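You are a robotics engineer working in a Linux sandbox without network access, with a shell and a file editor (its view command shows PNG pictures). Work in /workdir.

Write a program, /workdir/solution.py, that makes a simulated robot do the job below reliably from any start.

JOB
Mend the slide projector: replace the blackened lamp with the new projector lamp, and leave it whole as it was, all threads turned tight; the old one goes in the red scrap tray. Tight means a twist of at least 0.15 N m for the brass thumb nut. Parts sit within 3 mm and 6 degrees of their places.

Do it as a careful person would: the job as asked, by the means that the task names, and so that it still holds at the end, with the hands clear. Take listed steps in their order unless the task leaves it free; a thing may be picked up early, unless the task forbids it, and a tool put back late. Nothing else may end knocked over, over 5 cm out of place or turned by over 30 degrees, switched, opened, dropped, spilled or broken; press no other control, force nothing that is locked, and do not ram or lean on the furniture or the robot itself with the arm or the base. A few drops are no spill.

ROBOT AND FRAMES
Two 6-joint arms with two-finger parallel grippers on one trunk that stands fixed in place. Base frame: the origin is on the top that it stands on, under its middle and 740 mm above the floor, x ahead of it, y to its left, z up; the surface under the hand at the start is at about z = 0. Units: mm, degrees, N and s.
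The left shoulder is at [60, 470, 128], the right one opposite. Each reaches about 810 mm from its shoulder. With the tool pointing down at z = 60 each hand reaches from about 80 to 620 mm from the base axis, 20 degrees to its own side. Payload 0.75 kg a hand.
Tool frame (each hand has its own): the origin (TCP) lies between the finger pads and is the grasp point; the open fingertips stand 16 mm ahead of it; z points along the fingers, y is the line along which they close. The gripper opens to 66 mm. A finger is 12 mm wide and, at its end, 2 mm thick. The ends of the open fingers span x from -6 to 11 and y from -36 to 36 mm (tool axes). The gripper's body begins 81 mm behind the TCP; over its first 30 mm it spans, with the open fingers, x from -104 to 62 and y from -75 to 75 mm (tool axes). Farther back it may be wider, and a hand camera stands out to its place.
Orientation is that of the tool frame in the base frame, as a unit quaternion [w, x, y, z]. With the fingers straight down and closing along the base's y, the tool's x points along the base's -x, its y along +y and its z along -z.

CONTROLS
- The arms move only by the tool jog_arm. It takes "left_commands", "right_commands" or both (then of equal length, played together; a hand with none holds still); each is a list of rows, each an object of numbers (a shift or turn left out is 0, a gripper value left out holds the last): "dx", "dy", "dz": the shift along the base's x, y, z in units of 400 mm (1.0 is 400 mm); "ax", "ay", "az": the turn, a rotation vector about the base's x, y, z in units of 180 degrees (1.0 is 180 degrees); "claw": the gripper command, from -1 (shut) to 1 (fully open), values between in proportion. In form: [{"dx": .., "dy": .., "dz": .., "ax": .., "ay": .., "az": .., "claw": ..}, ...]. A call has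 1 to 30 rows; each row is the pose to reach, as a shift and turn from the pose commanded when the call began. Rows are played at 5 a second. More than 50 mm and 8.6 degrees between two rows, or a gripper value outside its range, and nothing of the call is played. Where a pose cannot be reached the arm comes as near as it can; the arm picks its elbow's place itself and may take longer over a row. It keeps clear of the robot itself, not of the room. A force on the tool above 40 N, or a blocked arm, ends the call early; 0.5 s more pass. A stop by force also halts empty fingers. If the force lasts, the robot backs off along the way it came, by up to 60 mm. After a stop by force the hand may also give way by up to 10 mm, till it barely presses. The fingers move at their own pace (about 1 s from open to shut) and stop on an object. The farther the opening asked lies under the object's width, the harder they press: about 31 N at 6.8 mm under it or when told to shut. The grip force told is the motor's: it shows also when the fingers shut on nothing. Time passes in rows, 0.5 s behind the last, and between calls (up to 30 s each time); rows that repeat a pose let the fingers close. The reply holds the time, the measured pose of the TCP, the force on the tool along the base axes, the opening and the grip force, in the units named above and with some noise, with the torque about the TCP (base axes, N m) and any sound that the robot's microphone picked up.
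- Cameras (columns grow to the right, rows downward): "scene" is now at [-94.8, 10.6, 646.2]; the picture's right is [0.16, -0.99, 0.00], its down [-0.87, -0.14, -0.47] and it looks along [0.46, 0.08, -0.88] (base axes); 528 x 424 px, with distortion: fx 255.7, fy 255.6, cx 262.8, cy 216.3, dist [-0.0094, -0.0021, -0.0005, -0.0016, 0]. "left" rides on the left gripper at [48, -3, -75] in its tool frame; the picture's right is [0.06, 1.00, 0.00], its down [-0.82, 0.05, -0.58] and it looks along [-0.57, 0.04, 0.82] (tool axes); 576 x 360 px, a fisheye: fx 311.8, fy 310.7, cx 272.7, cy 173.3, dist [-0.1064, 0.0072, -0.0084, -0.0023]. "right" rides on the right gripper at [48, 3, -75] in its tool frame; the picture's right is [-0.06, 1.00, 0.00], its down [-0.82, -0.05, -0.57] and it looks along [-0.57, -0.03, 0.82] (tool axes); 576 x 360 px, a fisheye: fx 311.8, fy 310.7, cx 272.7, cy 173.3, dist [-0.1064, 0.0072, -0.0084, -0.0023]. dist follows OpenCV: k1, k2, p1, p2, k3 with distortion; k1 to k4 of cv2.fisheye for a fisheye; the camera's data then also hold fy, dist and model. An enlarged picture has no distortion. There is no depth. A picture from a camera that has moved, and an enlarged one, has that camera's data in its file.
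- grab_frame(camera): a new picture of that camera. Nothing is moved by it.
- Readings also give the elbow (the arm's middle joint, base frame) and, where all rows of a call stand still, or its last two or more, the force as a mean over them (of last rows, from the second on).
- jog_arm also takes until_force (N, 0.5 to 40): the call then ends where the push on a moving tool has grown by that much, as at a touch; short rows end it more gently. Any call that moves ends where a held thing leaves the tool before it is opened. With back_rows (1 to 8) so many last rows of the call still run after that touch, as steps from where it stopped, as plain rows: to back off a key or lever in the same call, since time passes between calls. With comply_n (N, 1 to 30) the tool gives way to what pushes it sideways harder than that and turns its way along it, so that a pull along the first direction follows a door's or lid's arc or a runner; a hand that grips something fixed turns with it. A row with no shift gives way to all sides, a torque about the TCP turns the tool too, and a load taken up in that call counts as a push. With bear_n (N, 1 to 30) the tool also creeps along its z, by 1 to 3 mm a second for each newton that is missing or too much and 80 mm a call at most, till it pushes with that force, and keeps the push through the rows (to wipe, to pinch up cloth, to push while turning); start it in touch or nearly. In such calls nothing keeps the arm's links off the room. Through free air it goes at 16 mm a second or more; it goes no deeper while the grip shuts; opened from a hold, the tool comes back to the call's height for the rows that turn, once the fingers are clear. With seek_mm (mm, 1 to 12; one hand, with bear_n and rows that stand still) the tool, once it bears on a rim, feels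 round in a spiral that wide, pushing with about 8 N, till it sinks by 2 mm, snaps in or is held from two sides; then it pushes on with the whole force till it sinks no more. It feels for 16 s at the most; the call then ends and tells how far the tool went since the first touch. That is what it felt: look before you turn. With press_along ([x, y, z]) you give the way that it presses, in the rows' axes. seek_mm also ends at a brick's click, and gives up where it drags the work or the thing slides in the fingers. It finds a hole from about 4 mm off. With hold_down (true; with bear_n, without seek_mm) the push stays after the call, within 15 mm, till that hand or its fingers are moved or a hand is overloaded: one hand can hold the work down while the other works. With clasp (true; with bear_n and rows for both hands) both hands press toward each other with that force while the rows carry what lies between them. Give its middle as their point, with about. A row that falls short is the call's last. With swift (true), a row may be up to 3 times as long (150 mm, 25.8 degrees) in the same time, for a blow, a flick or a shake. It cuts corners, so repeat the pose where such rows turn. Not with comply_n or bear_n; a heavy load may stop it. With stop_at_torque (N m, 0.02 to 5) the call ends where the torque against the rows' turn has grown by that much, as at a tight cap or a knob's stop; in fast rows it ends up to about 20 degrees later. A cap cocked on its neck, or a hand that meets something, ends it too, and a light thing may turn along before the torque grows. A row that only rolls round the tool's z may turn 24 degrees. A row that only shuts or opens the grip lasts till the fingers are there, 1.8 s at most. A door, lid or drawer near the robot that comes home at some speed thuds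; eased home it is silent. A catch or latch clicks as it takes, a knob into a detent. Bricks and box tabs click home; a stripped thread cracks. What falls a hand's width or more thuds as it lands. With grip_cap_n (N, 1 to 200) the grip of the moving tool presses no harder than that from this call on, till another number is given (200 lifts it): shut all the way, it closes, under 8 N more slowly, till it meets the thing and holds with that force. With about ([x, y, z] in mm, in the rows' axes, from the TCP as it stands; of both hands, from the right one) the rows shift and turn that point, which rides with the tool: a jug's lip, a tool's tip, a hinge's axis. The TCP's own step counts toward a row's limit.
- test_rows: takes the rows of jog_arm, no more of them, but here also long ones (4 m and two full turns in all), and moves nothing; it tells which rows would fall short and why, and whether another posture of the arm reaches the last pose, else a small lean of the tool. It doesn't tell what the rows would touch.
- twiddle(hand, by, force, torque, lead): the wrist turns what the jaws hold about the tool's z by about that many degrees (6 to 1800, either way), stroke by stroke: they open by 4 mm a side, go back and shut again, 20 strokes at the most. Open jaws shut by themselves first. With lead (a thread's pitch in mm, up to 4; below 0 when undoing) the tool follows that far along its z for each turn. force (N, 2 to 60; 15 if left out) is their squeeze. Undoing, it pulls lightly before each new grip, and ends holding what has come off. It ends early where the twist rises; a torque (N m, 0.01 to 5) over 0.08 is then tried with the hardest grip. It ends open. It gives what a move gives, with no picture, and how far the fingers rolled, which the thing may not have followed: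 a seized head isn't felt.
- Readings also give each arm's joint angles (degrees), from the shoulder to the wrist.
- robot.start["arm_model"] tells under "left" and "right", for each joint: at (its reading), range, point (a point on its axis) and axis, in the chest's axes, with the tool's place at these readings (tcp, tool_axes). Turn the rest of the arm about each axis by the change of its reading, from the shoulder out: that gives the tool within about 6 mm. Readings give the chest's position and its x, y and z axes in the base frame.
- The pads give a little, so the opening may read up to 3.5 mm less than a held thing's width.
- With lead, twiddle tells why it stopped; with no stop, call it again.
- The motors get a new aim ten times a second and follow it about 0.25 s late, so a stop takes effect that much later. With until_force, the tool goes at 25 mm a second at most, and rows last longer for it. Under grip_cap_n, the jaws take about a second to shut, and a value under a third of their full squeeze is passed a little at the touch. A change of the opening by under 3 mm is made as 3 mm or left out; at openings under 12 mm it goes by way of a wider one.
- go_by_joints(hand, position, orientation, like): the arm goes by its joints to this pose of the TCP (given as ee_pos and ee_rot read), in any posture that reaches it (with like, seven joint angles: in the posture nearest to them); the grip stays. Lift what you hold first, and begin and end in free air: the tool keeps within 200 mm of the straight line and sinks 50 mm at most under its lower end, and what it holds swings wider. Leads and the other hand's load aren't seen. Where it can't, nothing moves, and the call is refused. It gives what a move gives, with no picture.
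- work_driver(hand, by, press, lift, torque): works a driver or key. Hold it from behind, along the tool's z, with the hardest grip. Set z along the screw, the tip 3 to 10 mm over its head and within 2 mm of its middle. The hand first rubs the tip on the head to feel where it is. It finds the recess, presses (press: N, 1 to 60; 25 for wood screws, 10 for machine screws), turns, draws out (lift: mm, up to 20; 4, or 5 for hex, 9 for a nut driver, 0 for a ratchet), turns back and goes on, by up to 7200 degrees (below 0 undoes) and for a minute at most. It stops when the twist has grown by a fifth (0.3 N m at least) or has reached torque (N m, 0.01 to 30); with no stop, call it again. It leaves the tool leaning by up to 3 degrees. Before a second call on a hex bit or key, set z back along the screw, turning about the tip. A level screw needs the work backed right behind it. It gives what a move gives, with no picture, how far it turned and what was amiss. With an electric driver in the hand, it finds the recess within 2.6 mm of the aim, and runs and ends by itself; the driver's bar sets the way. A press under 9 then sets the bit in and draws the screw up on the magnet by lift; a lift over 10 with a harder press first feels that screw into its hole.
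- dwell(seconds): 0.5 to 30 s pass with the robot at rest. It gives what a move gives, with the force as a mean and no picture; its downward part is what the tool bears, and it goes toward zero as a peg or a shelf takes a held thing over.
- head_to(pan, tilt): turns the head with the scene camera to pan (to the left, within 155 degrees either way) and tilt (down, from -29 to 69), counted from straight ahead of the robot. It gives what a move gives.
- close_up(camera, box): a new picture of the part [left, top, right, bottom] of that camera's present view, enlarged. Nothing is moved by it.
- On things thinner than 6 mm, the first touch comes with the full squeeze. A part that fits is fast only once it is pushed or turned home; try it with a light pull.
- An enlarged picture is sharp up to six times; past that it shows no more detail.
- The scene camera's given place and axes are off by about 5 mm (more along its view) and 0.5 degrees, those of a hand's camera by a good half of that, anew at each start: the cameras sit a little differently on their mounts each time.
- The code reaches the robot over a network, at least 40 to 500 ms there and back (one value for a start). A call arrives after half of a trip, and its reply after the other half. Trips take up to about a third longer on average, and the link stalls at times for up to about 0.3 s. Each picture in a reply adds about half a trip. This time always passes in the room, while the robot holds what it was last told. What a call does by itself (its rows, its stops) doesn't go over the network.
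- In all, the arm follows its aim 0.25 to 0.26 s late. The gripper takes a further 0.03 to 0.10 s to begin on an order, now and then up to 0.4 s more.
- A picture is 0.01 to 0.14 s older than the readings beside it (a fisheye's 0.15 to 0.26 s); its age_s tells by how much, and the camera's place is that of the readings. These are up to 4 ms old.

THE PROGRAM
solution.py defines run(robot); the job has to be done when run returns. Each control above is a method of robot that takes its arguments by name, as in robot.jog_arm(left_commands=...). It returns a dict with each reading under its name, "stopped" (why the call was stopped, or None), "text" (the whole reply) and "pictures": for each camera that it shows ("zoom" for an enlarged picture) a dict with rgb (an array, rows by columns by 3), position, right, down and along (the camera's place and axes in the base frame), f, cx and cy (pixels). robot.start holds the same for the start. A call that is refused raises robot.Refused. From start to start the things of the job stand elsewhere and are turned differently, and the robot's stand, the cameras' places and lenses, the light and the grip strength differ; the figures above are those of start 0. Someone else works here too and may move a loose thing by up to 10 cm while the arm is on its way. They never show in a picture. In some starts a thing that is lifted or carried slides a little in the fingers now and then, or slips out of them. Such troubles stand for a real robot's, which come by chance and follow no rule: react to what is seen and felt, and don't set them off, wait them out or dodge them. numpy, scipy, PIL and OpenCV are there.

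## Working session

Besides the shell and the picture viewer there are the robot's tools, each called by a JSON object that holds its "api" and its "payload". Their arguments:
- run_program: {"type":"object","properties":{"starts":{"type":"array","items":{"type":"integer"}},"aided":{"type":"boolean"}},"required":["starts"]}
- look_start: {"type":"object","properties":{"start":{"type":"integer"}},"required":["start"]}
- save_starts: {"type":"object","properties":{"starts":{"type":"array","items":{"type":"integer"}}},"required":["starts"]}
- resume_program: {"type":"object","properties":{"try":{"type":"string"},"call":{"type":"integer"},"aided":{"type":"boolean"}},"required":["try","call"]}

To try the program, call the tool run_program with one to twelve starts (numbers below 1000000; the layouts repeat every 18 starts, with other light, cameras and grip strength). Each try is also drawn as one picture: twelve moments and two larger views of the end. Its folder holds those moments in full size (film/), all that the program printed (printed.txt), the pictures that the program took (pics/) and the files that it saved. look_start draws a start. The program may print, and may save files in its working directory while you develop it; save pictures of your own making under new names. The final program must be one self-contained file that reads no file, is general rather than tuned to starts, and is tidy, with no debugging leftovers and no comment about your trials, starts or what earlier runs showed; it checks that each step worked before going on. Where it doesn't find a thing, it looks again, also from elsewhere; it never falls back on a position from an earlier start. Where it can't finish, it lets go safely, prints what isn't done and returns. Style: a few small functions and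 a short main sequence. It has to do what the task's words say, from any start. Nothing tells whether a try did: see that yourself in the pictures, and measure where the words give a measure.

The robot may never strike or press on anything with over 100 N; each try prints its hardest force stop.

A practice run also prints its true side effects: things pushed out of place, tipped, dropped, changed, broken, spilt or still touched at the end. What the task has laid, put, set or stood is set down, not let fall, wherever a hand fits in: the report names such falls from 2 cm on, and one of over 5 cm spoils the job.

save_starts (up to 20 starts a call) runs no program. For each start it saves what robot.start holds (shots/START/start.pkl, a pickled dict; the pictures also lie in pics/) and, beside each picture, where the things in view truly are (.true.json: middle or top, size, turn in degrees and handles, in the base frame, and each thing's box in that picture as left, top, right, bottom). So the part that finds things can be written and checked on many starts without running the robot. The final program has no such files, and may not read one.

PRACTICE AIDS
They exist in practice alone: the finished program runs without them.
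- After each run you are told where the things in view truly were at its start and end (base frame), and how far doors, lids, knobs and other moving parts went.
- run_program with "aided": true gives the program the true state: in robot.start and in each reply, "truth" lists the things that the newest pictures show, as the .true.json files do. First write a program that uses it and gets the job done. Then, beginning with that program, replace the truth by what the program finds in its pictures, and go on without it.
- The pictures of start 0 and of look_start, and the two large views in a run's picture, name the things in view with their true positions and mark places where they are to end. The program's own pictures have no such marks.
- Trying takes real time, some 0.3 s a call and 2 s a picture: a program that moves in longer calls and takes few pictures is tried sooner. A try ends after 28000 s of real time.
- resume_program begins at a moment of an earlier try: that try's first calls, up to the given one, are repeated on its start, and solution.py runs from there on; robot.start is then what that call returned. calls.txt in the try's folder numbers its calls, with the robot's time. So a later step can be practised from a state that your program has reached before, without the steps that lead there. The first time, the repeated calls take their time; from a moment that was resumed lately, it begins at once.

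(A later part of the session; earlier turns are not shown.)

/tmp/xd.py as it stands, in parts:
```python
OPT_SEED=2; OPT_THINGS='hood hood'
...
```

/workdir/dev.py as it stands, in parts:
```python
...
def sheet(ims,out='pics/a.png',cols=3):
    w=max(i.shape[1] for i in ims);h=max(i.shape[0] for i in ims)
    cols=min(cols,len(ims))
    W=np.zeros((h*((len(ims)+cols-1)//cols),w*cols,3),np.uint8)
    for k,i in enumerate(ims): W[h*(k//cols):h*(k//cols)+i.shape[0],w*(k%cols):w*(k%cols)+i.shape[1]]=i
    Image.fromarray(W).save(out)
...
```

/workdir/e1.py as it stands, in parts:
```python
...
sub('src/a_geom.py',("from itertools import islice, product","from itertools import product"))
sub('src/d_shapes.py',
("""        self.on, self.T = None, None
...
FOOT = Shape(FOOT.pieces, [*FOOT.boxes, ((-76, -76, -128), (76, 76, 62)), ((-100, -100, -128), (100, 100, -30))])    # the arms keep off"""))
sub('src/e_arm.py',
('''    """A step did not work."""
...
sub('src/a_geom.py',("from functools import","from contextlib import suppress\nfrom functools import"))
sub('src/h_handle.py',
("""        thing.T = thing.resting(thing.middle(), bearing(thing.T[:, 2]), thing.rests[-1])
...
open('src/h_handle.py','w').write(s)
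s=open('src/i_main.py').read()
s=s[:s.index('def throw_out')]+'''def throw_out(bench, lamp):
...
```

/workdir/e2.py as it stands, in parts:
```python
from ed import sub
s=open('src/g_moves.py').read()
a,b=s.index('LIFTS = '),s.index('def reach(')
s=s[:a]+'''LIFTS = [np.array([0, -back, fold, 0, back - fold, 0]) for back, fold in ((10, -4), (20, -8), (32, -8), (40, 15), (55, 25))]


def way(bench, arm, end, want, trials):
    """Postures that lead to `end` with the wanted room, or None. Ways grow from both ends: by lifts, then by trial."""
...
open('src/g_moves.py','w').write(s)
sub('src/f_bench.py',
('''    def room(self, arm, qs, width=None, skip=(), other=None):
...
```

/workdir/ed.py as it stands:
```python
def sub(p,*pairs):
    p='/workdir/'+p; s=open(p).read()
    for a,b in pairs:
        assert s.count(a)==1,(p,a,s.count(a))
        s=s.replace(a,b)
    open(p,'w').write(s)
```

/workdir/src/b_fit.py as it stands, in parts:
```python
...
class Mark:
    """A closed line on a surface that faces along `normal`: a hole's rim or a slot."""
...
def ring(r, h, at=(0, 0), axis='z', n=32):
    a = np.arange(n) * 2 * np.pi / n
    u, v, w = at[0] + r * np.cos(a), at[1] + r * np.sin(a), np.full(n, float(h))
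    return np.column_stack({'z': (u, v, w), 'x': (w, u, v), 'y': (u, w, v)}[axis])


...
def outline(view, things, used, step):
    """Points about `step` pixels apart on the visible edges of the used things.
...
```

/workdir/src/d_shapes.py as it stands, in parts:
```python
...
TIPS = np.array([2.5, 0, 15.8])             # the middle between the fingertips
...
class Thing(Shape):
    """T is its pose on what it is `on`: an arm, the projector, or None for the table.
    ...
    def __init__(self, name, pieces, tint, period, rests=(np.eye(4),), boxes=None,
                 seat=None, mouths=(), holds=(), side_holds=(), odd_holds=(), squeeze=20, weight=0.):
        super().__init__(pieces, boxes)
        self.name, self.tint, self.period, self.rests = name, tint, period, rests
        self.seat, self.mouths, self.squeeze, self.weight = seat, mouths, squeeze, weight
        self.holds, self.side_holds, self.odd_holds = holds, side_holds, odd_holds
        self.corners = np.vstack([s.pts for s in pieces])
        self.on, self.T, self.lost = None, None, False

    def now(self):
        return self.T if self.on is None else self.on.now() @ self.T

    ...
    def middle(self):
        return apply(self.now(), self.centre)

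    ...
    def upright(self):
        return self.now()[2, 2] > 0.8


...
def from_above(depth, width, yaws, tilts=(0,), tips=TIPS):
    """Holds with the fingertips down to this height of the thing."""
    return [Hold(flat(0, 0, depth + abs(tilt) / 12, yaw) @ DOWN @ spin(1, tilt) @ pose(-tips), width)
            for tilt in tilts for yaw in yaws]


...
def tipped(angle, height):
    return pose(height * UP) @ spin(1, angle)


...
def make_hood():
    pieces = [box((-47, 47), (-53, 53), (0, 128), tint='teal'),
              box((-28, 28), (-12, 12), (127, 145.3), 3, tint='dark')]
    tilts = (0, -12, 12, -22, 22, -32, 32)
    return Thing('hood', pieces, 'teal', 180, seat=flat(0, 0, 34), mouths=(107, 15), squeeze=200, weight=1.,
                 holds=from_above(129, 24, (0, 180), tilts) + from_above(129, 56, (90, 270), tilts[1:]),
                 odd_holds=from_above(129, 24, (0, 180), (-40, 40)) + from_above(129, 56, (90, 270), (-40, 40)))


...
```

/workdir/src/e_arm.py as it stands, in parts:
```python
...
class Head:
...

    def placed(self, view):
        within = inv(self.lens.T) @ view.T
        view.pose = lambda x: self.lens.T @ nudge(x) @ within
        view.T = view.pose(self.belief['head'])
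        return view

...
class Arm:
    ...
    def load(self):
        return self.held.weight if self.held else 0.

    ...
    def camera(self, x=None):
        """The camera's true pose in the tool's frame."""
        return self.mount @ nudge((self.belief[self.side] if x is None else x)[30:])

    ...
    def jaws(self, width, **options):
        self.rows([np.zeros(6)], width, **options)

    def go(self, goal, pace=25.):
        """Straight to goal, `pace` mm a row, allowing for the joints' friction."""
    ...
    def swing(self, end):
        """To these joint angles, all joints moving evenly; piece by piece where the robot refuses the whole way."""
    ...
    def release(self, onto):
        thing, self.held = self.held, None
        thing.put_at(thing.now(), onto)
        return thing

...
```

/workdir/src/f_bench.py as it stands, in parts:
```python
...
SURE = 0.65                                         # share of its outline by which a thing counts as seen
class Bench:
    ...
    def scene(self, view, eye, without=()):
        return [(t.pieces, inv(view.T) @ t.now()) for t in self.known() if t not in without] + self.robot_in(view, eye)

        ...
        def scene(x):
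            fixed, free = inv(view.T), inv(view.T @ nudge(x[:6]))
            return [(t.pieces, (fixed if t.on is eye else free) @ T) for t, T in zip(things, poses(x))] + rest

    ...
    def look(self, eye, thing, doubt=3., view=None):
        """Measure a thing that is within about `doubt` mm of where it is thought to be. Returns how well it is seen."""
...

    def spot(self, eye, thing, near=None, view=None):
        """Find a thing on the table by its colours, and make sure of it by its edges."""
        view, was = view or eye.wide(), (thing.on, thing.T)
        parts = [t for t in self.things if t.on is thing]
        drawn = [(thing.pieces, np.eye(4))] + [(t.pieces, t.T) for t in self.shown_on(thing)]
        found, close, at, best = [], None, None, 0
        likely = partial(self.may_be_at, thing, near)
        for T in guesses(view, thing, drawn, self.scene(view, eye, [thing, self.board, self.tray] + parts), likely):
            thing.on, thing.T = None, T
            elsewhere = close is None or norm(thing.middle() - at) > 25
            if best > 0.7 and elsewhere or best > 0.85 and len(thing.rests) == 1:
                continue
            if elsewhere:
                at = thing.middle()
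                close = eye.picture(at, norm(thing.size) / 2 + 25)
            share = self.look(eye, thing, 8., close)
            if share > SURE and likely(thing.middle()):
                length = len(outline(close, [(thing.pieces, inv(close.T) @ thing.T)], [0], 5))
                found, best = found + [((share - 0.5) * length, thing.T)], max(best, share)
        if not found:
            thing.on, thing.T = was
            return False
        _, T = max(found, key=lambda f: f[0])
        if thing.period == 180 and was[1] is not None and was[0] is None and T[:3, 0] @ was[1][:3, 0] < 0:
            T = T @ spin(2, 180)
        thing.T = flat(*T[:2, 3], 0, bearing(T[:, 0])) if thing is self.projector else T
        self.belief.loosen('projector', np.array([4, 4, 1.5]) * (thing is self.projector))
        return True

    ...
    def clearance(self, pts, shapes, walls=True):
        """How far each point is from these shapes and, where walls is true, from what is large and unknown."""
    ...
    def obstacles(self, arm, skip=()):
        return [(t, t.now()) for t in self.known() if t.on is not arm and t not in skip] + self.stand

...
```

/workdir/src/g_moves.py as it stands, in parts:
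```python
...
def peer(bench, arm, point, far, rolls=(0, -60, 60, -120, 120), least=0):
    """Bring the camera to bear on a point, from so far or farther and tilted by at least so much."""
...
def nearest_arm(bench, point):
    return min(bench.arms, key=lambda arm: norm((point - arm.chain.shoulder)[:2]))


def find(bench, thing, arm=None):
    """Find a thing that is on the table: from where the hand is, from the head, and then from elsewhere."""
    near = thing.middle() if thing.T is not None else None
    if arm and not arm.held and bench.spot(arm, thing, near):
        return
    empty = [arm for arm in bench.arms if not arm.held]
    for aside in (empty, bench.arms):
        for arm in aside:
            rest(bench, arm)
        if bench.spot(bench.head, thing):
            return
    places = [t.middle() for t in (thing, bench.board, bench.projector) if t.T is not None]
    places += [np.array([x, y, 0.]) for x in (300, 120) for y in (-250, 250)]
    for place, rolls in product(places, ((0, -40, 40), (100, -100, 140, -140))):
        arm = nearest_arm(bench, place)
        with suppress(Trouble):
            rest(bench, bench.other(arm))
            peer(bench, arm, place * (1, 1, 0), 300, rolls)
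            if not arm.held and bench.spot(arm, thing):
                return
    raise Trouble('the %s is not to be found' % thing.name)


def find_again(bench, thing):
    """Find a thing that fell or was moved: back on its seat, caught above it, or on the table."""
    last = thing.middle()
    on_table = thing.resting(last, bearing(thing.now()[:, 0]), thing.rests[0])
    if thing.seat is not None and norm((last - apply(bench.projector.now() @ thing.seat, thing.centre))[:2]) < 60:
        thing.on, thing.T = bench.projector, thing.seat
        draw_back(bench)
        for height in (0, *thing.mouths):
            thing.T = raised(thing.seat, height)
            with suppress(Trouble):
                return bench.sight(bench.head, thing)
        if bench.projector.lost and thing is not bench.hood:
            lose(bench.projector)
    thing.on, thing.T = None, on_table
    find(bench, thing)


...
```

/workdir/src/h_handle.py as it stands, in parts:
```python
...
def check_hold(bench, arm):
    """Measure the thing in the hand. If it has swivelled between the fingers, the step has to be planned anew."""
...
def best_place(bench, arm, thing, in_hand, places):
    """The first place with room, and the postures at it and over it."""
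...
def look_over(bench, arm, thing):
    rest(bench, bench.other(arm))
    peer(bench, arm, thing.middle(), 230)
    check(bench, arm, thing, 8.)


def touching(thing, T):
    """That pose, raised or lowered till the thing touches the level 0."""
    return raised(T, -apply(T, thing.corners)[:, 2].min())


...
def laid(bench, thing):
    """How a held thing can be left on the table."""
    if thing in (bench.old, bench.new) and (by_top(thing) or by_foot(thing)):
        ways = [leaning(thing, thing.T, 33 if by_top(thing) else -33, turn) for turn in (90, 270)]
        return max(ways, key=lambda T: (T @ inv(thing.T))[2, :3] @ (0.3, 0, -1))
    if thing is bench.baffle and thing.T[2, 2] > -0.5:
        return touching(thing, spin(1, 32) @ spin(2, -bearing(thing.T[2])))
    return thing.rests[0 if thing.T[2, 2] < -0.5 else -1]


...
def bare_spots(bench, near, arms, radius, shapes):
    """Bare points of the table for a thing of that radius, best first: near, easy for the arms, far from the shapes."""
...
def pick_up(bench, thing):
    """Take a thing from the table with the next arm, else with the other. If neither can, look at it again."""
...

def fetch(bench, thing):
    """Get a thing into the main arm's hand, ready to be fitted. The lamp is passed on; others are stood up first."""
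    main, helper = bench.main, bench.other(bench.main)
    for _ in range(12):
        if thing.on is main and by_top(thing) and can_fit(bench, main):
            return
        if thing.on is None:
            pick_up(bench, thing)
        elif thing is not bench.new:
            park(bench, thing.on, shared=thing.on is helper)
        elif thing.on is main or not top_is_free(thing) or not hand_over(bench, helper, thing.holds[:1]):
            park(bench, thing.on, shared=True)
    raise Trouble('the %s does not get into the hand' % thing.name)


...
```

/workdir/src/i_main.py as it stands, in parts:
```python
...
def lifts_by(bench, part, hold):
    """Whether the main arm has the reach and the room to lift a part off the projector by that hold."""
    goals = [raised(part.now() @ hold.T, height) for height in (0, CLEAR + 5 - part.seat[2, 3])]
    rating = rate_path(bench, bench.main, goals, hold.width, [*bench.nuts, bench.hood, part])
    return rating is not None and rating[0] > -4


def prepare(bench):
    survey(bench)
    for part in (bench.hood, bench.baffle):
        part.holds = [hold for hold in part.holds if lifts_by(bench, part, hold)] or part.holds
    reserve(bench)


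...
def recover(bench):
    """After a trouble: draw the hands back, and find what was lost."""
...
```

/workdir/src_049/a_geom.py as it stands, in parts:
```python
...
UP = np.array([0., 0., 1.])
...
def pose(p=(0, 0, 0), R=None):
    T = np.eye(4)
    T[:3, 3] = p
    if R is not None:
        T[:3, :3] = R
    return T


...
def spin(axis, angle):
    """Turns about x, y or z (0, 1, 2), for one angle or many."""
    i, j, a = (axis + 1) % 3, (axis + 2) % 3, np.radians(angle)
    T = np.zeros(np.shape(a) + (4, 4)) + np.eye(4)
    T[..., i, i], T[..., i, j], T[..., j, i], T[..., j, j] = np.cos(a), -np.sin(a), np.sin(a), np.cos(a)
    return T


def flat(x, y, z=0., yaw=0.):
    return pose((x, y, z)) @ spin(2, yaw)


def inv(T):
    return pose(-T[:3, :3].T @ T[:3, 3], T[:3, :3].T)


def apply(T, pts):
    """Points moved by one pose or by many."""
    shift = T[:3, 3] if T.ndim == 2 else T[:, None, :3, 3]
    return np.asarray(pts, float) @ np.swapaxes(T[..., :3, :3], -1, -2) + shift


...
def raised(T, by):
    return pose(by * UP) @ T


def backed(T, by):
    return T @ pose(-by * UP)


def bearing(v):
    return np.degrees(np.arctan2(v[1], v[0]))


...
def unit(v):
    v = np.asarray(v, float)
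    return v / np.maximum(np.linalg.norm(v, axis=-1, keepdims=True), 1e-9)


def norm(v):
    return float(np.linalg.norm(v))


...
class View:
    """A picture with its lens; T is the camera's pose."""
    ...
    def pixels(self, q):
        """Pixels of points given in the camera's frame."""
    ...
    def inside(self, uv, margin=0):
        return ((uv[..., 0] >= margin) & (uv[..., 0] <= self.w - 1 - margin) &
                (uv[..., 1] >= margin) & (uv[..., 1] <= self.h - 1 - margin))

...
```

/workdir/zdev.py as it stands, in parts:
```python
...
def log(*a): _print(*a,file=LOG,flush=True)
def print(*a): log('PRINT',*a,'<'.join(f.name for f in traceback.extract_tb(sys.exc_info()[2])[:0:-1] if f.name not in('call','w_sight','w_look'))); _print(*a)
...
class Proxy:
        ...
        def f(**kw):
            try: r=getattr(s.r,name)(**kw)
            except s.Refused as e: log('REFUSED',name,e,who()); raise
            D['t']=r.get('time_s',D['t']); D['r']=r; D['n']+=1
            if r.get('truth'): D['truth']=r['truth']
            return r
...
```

```bash
cd /workdir && cat > t15.py <<'EOF'
from dev import *
best={}
for run in ('052_start500021','052_start500019','052_start200039','052_start500004'):
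    raw=pickle.load(open(f'runs/{run}/raw.pkl','rb'))
    for n,d in raw.items():
        on,T=d['state']['things'][3]
        if on is not None or T is None: continue
        v=View.__new__(View); v.__dict__.update(d['view'])
        for name,(c,u,nrm) in dict(front=((47,0,64),(0,1,0),(1,0,0)),back=((-47,0,64),(0,-1,0),(-1,0,0)),left=((0,53,64),(-1,0,0),(0,1,0)),right=((0,-53,64),(1,0,0),(0,-1,0))).items():
            g=np.mgrid[70:-70:-.5,-60:60:.5]; P=np.array(c)+g[0][...,None]*UP+g[1][...,None]*np.array(u)
            q=apply(inv(v.T)@T,P); uv=v.pixels(q); e=apply(inv(T),v.T[:3,3])-c
            s=(v.inside(uv)&(q[...,2]>10)).mean()**3*max(unit(e)@nrm,0)*min(v.f[0]/norm(e),2)
            if s>0.05: best.setdefault(name,[]).append((s,run,n,cv2.remap(v.rgb,np.float32(uv),None,1)))
ims=[]
for k,l in best.items():
    for s,run,n,im in sorted(l,key=lambda x:-x[0])[:2]:
        im=np.uint8(np.clip(im*1.5,0,255)); cv2.putText(im,k,(4,14),0,.5,(255,255,0)); ims.append(im); print(k,round(s,2),run,n)
sheet(ims,cols=4)
EOF
python3 t15.py
```

```text
left 0.62 052_start500021 47
left 0.11 052_start500021 57
front 1.39 052_start500019 47
front 0.68 052_start200039 57
right 0.77 052_start500019 47
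right 0.55 052_start200039 46
back 0.42 052_start200039 35
back 0.23 052_start200039 78
```

View /workdir/pics/a.png

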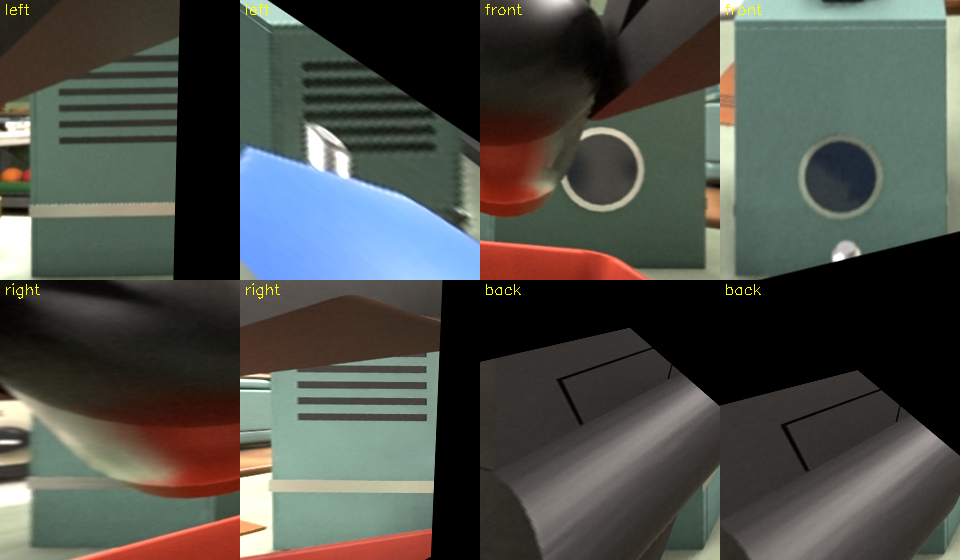

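```bash
cd /workdir && sed -n 150,215p src/b_fit.py; python3 - <<'EOF'
import pickle
s=pickle.load(open('/workdir/runs/052_start500021/start.pkl','rb')); print([k for k in s if 'head' in k],s['head pan, tilt']); print(s['arm_model']['left']['range'])
EOF
```

```text
class Fit:
    """Moves the things in a view till their edges lie on the picture's edges.

    scene(x) gives the things as [(pieces, pose in the camera's frame)]; x starts as given and is drawn toward 0 with
    the given spread; `used` tells which things count, the others only hide; steps: each round's reach in pixels."""

    def __init__(self, view, scene, spread, used, x, steps):
        prior = np.diag(np.asarray(spread, float) ** -2.)
        self.view, self.scene, self.x, info = view, scene, np.array(x, float), 0
        for px in steps:
            self.rows = outline(view, scene(self.x), used, 10 if px > 3 else 5)
            if len(self.rows) < 6:
                self.off = self.weight = self.thing = np.zeros(0)
                break
            self.found, self.normal, self.weight = match(view, self.rows, [T for _, T in scene(self.x)], px)
            self.thing, start, off = self.rows[:, 0], self.x, self.misses(self.x)
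            J = np.column_stack([(self.misses(start + d) - off) / 0.01 for d in 0.01 * np.eye(len(start))])
            for _ in range(4):
                self.off = off + J @ (self.x - start)
                w = self.weight / (1 + (self.off / (0.5 * px)) ** 2) / (4 * max(px / 1.5, 1))
                info = J.T @ (J * w[:, None])
                self.x = self.x - np.linalg.solve(info + prior, J.T @ (w * self.off) + prior @ self.x)
        self.cov = np.linalg.inv(info + prior)

    def misses(self, x):
        uv = self.view.pixels(placed(self.rows, [T for _, T in self.scene(x)]))
        return ((uv - self.found) * self.normal).sum(1)

    def share(self, thing=None, px=1.2):
        """The part of the outline (of that thing) that lies on an edge; a short outline counts less."""
        of = self.thing == thing if thing is not None else self.thing >= 0
        return float(np.sum((np.abs(self.off[of]) < px) & (self.weight[of] > 0.15)) / max(of.sum(), 30))


def shifts(view, things, used, reach, most=4):
    """The turns of the camera (about its own x and y) that best slide the outline onto edges."""
    rows = outline(view, things, used, 8)
    if len(rows) < 6:
        return [np.zeros(3)]
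    uv, normal, _ = across(view, rows, [T for _, T in things], 1)
    gx, gy = (cv2.Sobel(view.tones, cv2.CV_32F, i, 1 - i) / 8 for i in (1, 0))
    way = np.round(np.arctan2(normal[:, 1], normal[:, 0]) / np.pi * 8).astype(int) % 8
    score = np.zeros((2 * reach + 1,) * 2, np.float32)
    for k in set(way):
        c, s = np.cos(k * np.pi / 8), np.sin(k * np.pi / 8)
        g = np.maximum(((c * gx + s * gy) ** 2 - 3 * (c * gy - s * gx) ** 2).sum(2), 0).astype(np.float32)
        g = np.pad(cv2.GaussianBlur(cv2.dilate(g / (g + 4 * EDGE ** 2), np.ones((3, 3))), (0, 0), 2.5), reach)
        for u, v in uv[way == k].round().astype(int):
            score += g[v:v + 2 * reach + 1, u:u + 2 * reach + 1]
    v, u = np.nonzero(score >= cv2.dilate(score, np.ones((11, 11))))
    best = np.argsort(-score[v, u])[:most]
    a, b = view.rays(uv.mean(0) + np.column_stack([u[best], v[best]]) - reach), view.rays(uv.mean(0))
    return list(np.degrees(np.cross(a, b)))


def first_guesses(spread, slid):
    """Where fits start: as things are thought to be; then, if slid(x, most) is given, slid onto edges and scattered."""
    yield np.zeros(len(spread))
    if slid:
        yield from slid(np.zeros(len(spread)), 2)
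        for x in np.random.default_rng(0).normal(size=(10, len(spread))):
            yield from slid(x * spread * (np.arange(len(x)) < 12), 1)


# ---------------------------------------------------------------- colours, and finding things by them
['head pan, tilt'] [16.0, 68.8]
[[-175.0, 175.0], [-104.0, 70.0], [0.0, 0.0], [2.0, 178.0], [-175.0, 175.0], [-105.0, 126.0], [-175.0, 175.0]]
```

```bash
cd /workdir && python3 - <<'EOF'
from ed import sub
sub('src/d_shapes.py',
('''    tilts = (0, -12, 12, -22, 22, -32, 32)
    return Thing('hood', pieces, 'teal', 180, seat=flat(0, 0, 34), mouths=(107, 15), squeeze=200, weight=1.,
                 holds=from_above(129, 24, (0, 180), tilts) + from_above(129, 56, (90, 270), tilts[1:]),
                 odd_holds=from_above(129, 24, (0, 180), (-40, 40)) + from_above(129, 56, (90, 270), (-40, 40)))
''','''    def by_handle(depth, tilts, tips=TIPS):
        return from_above(depth, 24, (0, 180), tilts, tips) + from_above(depth, 56, (90, 270), tilts, tips)

    return Thing('hood', pieces, 'teal', 180, (np.eye(4), tipped(90, 47), tipped(90, 53) @ spin(2, 90)),
                 seat=flat(0, 0, 34), mouths=(107, 15), squeeze=200, weight=1.,
                 holds=by_handle(129, (0, -12, 12, -22, 22, -32, 32)), odd_holds=by_handle(129, (-40, 40)),
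                 side_holds=by_handle(134, (-45, 45, -55, 55, -65, 65), TIPS - 8 * UP))


def make_window():
    """The round window in the hood's front, in the hood's frame."""
    rims = [Mark(ring(r, 47, (0, 50), 'x'), (1, 0, 0)) for r in (18, 21)]
    return Thing('window', rims, None, 360, boxes=[((46, -21, 29), (47, 21, 71))])
'''),
('''(127, 145.3), 3, tint='dark')]
''','''(127, 145.3), 3, tint='dark')]

'''),
('''self.on, self.T, self.lost = None, None, False''','''self.on, self.T, self.lost, self.fallen = None, None, False, False'''))
sub('src/e_arm.py',
('''    def placed(self, view):
        within =''','''    def turn(self, pan, tilt):
        self.robot.head_to(pan=float(pan), tilt=float(tilt))
        self.lens = View(self.robot.grab_frame(camera='scene')['pictures']['scene'])

    def placed(self, view):
        within ='''))
sub('src/f_bench.py',
('''            if share > SURE and likely(thing.middle()):
                length = len(outline(close, [(thing.pieces, inv(close.T) @ thing.T)], [0], 5))
                found, best''','''            length = self.in_view(close, eye, thing)
            if share > SURE and length > 1.2 * norm(thing.size) and likely(thing.middle()):
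                found, best'''),
('''    def spot(self, eye,''','''    def in_view(self, view, eye, thing):
        """How many mm of a thing's edges a picture shows."""
        T = inv(view.T) @ thing.now()
        points = outline(view, [(thing.pieces, T)] + self.scene(view, eye, [thing]), [0], 5)
        return 5 * len(points) * norm(apply(T, thing.centre)) / view.f[0]

    def spot(self, eye,'''))
sub('src/g_moves.py',
('''def find(bench, thing, arm=None):''','''def look_round(bench, thing):
    """Turn the head to both sides in search of a thing, and back. Tells whether it is found."""
    side = np.sign(thing.middle()[1] or 1) if thing.T is not None else 1
    found = False
    for pan in (70, 140, -70, -140):
        if not found:
            bench.head.turn(side * pan, 68)
            found = bench.spot(bench.head, thing)
    bench.head.turn(*bench.robot.start['head pan, tilt'])
    return found


def find(bench, thing, arm=None):'''),
('''    places = [t.middle() for t in (thing, bench.board''','''    if look_round(bench, thing):
        return
    places = [t.middle() for t in (thing, bench.board'''),
('''    thing.on, thing.T = None, on_table
''','''    thing.on, thing.T, thing.fallen = None, on_table, True
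'''))
sub('src/h_handle.py',
('''    return thing.rests[0 if thing.T[2, 2] < -0.5 else -1]''','''    return thing.rests[0 if thing.T[2, 2] < -0.5 or thing is bench.hood else -1]'''),
('''def fetch(bench, thing):''','''def window_seen(bench, arm, T):
    """How well the window shows where a hood at T would have it; one half if that face can't be looked at."""
    window = make_window()
    window.T = T
    roll = bearing(T[:, 0]) + 180 - bearing(window.middle() - arm.chain.shoulder)
    with suppress(Trouble):
        peer(bench, arm, window.middle(), 230, roll + np.array([0, 25, -25]))
        if unit((arm.now() @ arm.camera())[:3, 3] - window.middle()) @ T[:3, 0] > 0.3:
            return bench.look(arm, window, 5.)
    return 0.5


def tell_front(bench, hood):
    """Tell the front of a hood that has tumbled from its back."""
    arm = nearest_arm(bench, hood.middle())
    look_over(bench, arm, hood)
    hood.T = max((hood.T, hood.T @ spin(2, 180)), key=partial(window_seen, bench, arm))
    hood.fallen = False


def fetch(bench, thing):'''),
('''        if thing.on is None:
            pick_up(bench, thing)
        elif thing is not bench.new:''','''        if thing is bench.hood and thing.fallen and thing.on is None and thing.upright():
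            tell_front(bench, thing)
        elif thing.on is None:
            pick_up(bench, thing)
        elif thing is not bench.new:'''))
sub('src/i_main.py',
('''if lifts_by(bench, part, hold)] or part.holds''','''if lifts_by(bench, part, hold)] or part.holds'''))
EOF
cat > xtop.py <<'EOF'

RNG = np.random.default_rng(OPT_SEED)
def truth_of(bench, thing):
    r = bench.robot.grab_frame(camera='scene')
    return [(x['centre'], x['yaw'], x['tilt']) for x in r['truth'] if 'hood' in x['name']]
def topple(bench, hood):
    arm = bench.main
    fetch(bench, hood)
    def places():
        for spot in bare_spots(bench, np.array([300, 150*np.sign(arm.chain.shoulder[1])]), (arm,), 95, bench.obstacles(arm)):
            for k in range(3):
                T = touching(hood, flat(*spot, 0, RNG.uniform(0, 360)) @ spin(1, 48) @ spin(2, OPT_FACE) @ pose(-hood.centre))
                if bench.clearance(apply(T, hood.skin), bench.obstacles(arm)).min() > 50: yield T
    place, qs = best_place(bench, arm, hood, hood.T, places())
    swing(bench, arm, qs[-1]); check_hold(bench, arm)
    arm.go(raised(place @ inv(hood.T), 5), 5)
    log('TOPPLE', hood.middle().round(), hood.now()[:3, :3].round(2).tolist())
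    arm.release(None); arm.jaws(66); arm.go(backed(arm.now(), 50), 25)
    hood.lost = True
    recover(bench)
    log('TRUTH', truth_of(bench, hood), hood.middle().round(), hood.now()[:3, :3].round(2).tolist())
_so = steps_of
def steps_of(b): s = _so(b); return s[:10] + [('t', topple, (b.hood,))] + s[10:11]
EOF
cat > mktop.sh <<'EOF'
#!/bin/bash
# mktop.sh RUN_start seed face(0|90|180|270)
(echo; echo "OPT_SEED=$2; OPT_FACE=$3"; cat xtop.py) > /tmp/xd.py; python3 mk.py raw=1 tries=4 from=$1:9 x=/tmp/xd.py
EOF
chmod +x mktop.sh; ./mktop.sh 052_start500021 1 90
```

```text
resume /workdir/runs/052_start500021 call 471
```

```bash
cd /workdir && ls && cat mktop.sh xtop.py && wc -l src/*.py
```

```text
batool.py
cl.sh
dev.py
e1.py
e2.py
ed.py
exp_common.py
fake.py
fake2.py
final_048.py
fits.py
lg.sh
mk.py
mkdrop.sh
mkexp.sh
mkres.py
mktop.sh
mont.py
o1.txt
o2.txt
off.py
old
pics
probe.py
runs
sheet.py
shots
slides.py
solution.py
src
src_024
src_029
src_034
src_038
src_041
src_042
src_046
src_049
start0
sum.sh
t1.py
t10.py
t11.py
t12.py
t13.py
t14.py
t15.py
t2.py
t3.py
t4.py
t5.py
t6.py
t7.py
t8.py
t9.py
tw.sh
unused.py
x1.py
x2.py
x3.py
x4.py
x5.py
x6.py
xdrop.py
xtop.py
xw.py
zdev.py
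#!/bin/bash
# mktop.sh RUN_start seed face(0|90|180|270)
(echo; echo "OPT_SEED=$2; OPT_FACE=$3"; cat xtop.py) > /tmp/xd.py; python3 mk.py raw=1 tries=4 from=$1:9 x=/tmp/xd.py

RNG = np.random.default_rng(OPT_SEED)
def truth_of(bench, thing):
    r = bench.robot.grab_frame(camera='scene')
    return [(x['centre'], x['yaw'], x['tilt']) for x in r['truth'] if 'hood' in x['name']]
def topple(bench, hood):
    arm = bench.main
    fetch(bench, hood)
    def places():
        for spot in bare_spots(bench, np.array([300, 150*np.sign(arm.chain.shoulder[1])]), (arm,), 95, bench.obstacles(arm)):
            for k in range(3):
                T = touching(hood, flat(*spot, 0, RNG.uniform(0, 360)) @ spin(1, 48) @ spin(2, OPT_FACE) @ pose(-hood.centre))
                if bench.clearance(apply(T, hood.skin), bench.obstacles(arm)).min() > 50: yield T
    place, qs = best_place(bench, arm, hood, hood.T, places())
    swing(bench, arm, qs[-1]); check_hold(bench, arm)
    arm.go(raised(place @ inv(hood.T), 5), 5)
    log('TOPPLE', hood.middle().round(), hood.now()[:3, :3].round(2).tolist())
    arm.release(None); arm.jaws(66); arm.go(backed(arm.now(), 50), 25)
    hood.lost = True
    recover(bench)
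    log('TRUTH', truth_of(bench, hood), hood.middle().round(), hood.now()[:3, :3].round(2).tolist())
_so = steps_of
def steps_of(b): s = _so(b); return s[:10] + [('t', topple, (b.hood,))] + s[10:11]
   162 src/a_geom.py
   310 src/b_fit.py
    65 src/c_kin.py
   228 src/d_shapes.py
   335 src/e_arm.py
   247 src/f_bench.py
   204 src/g_moves.py
   589 src/h_handle.py
   132 src/i_main.py
  2272 total
```

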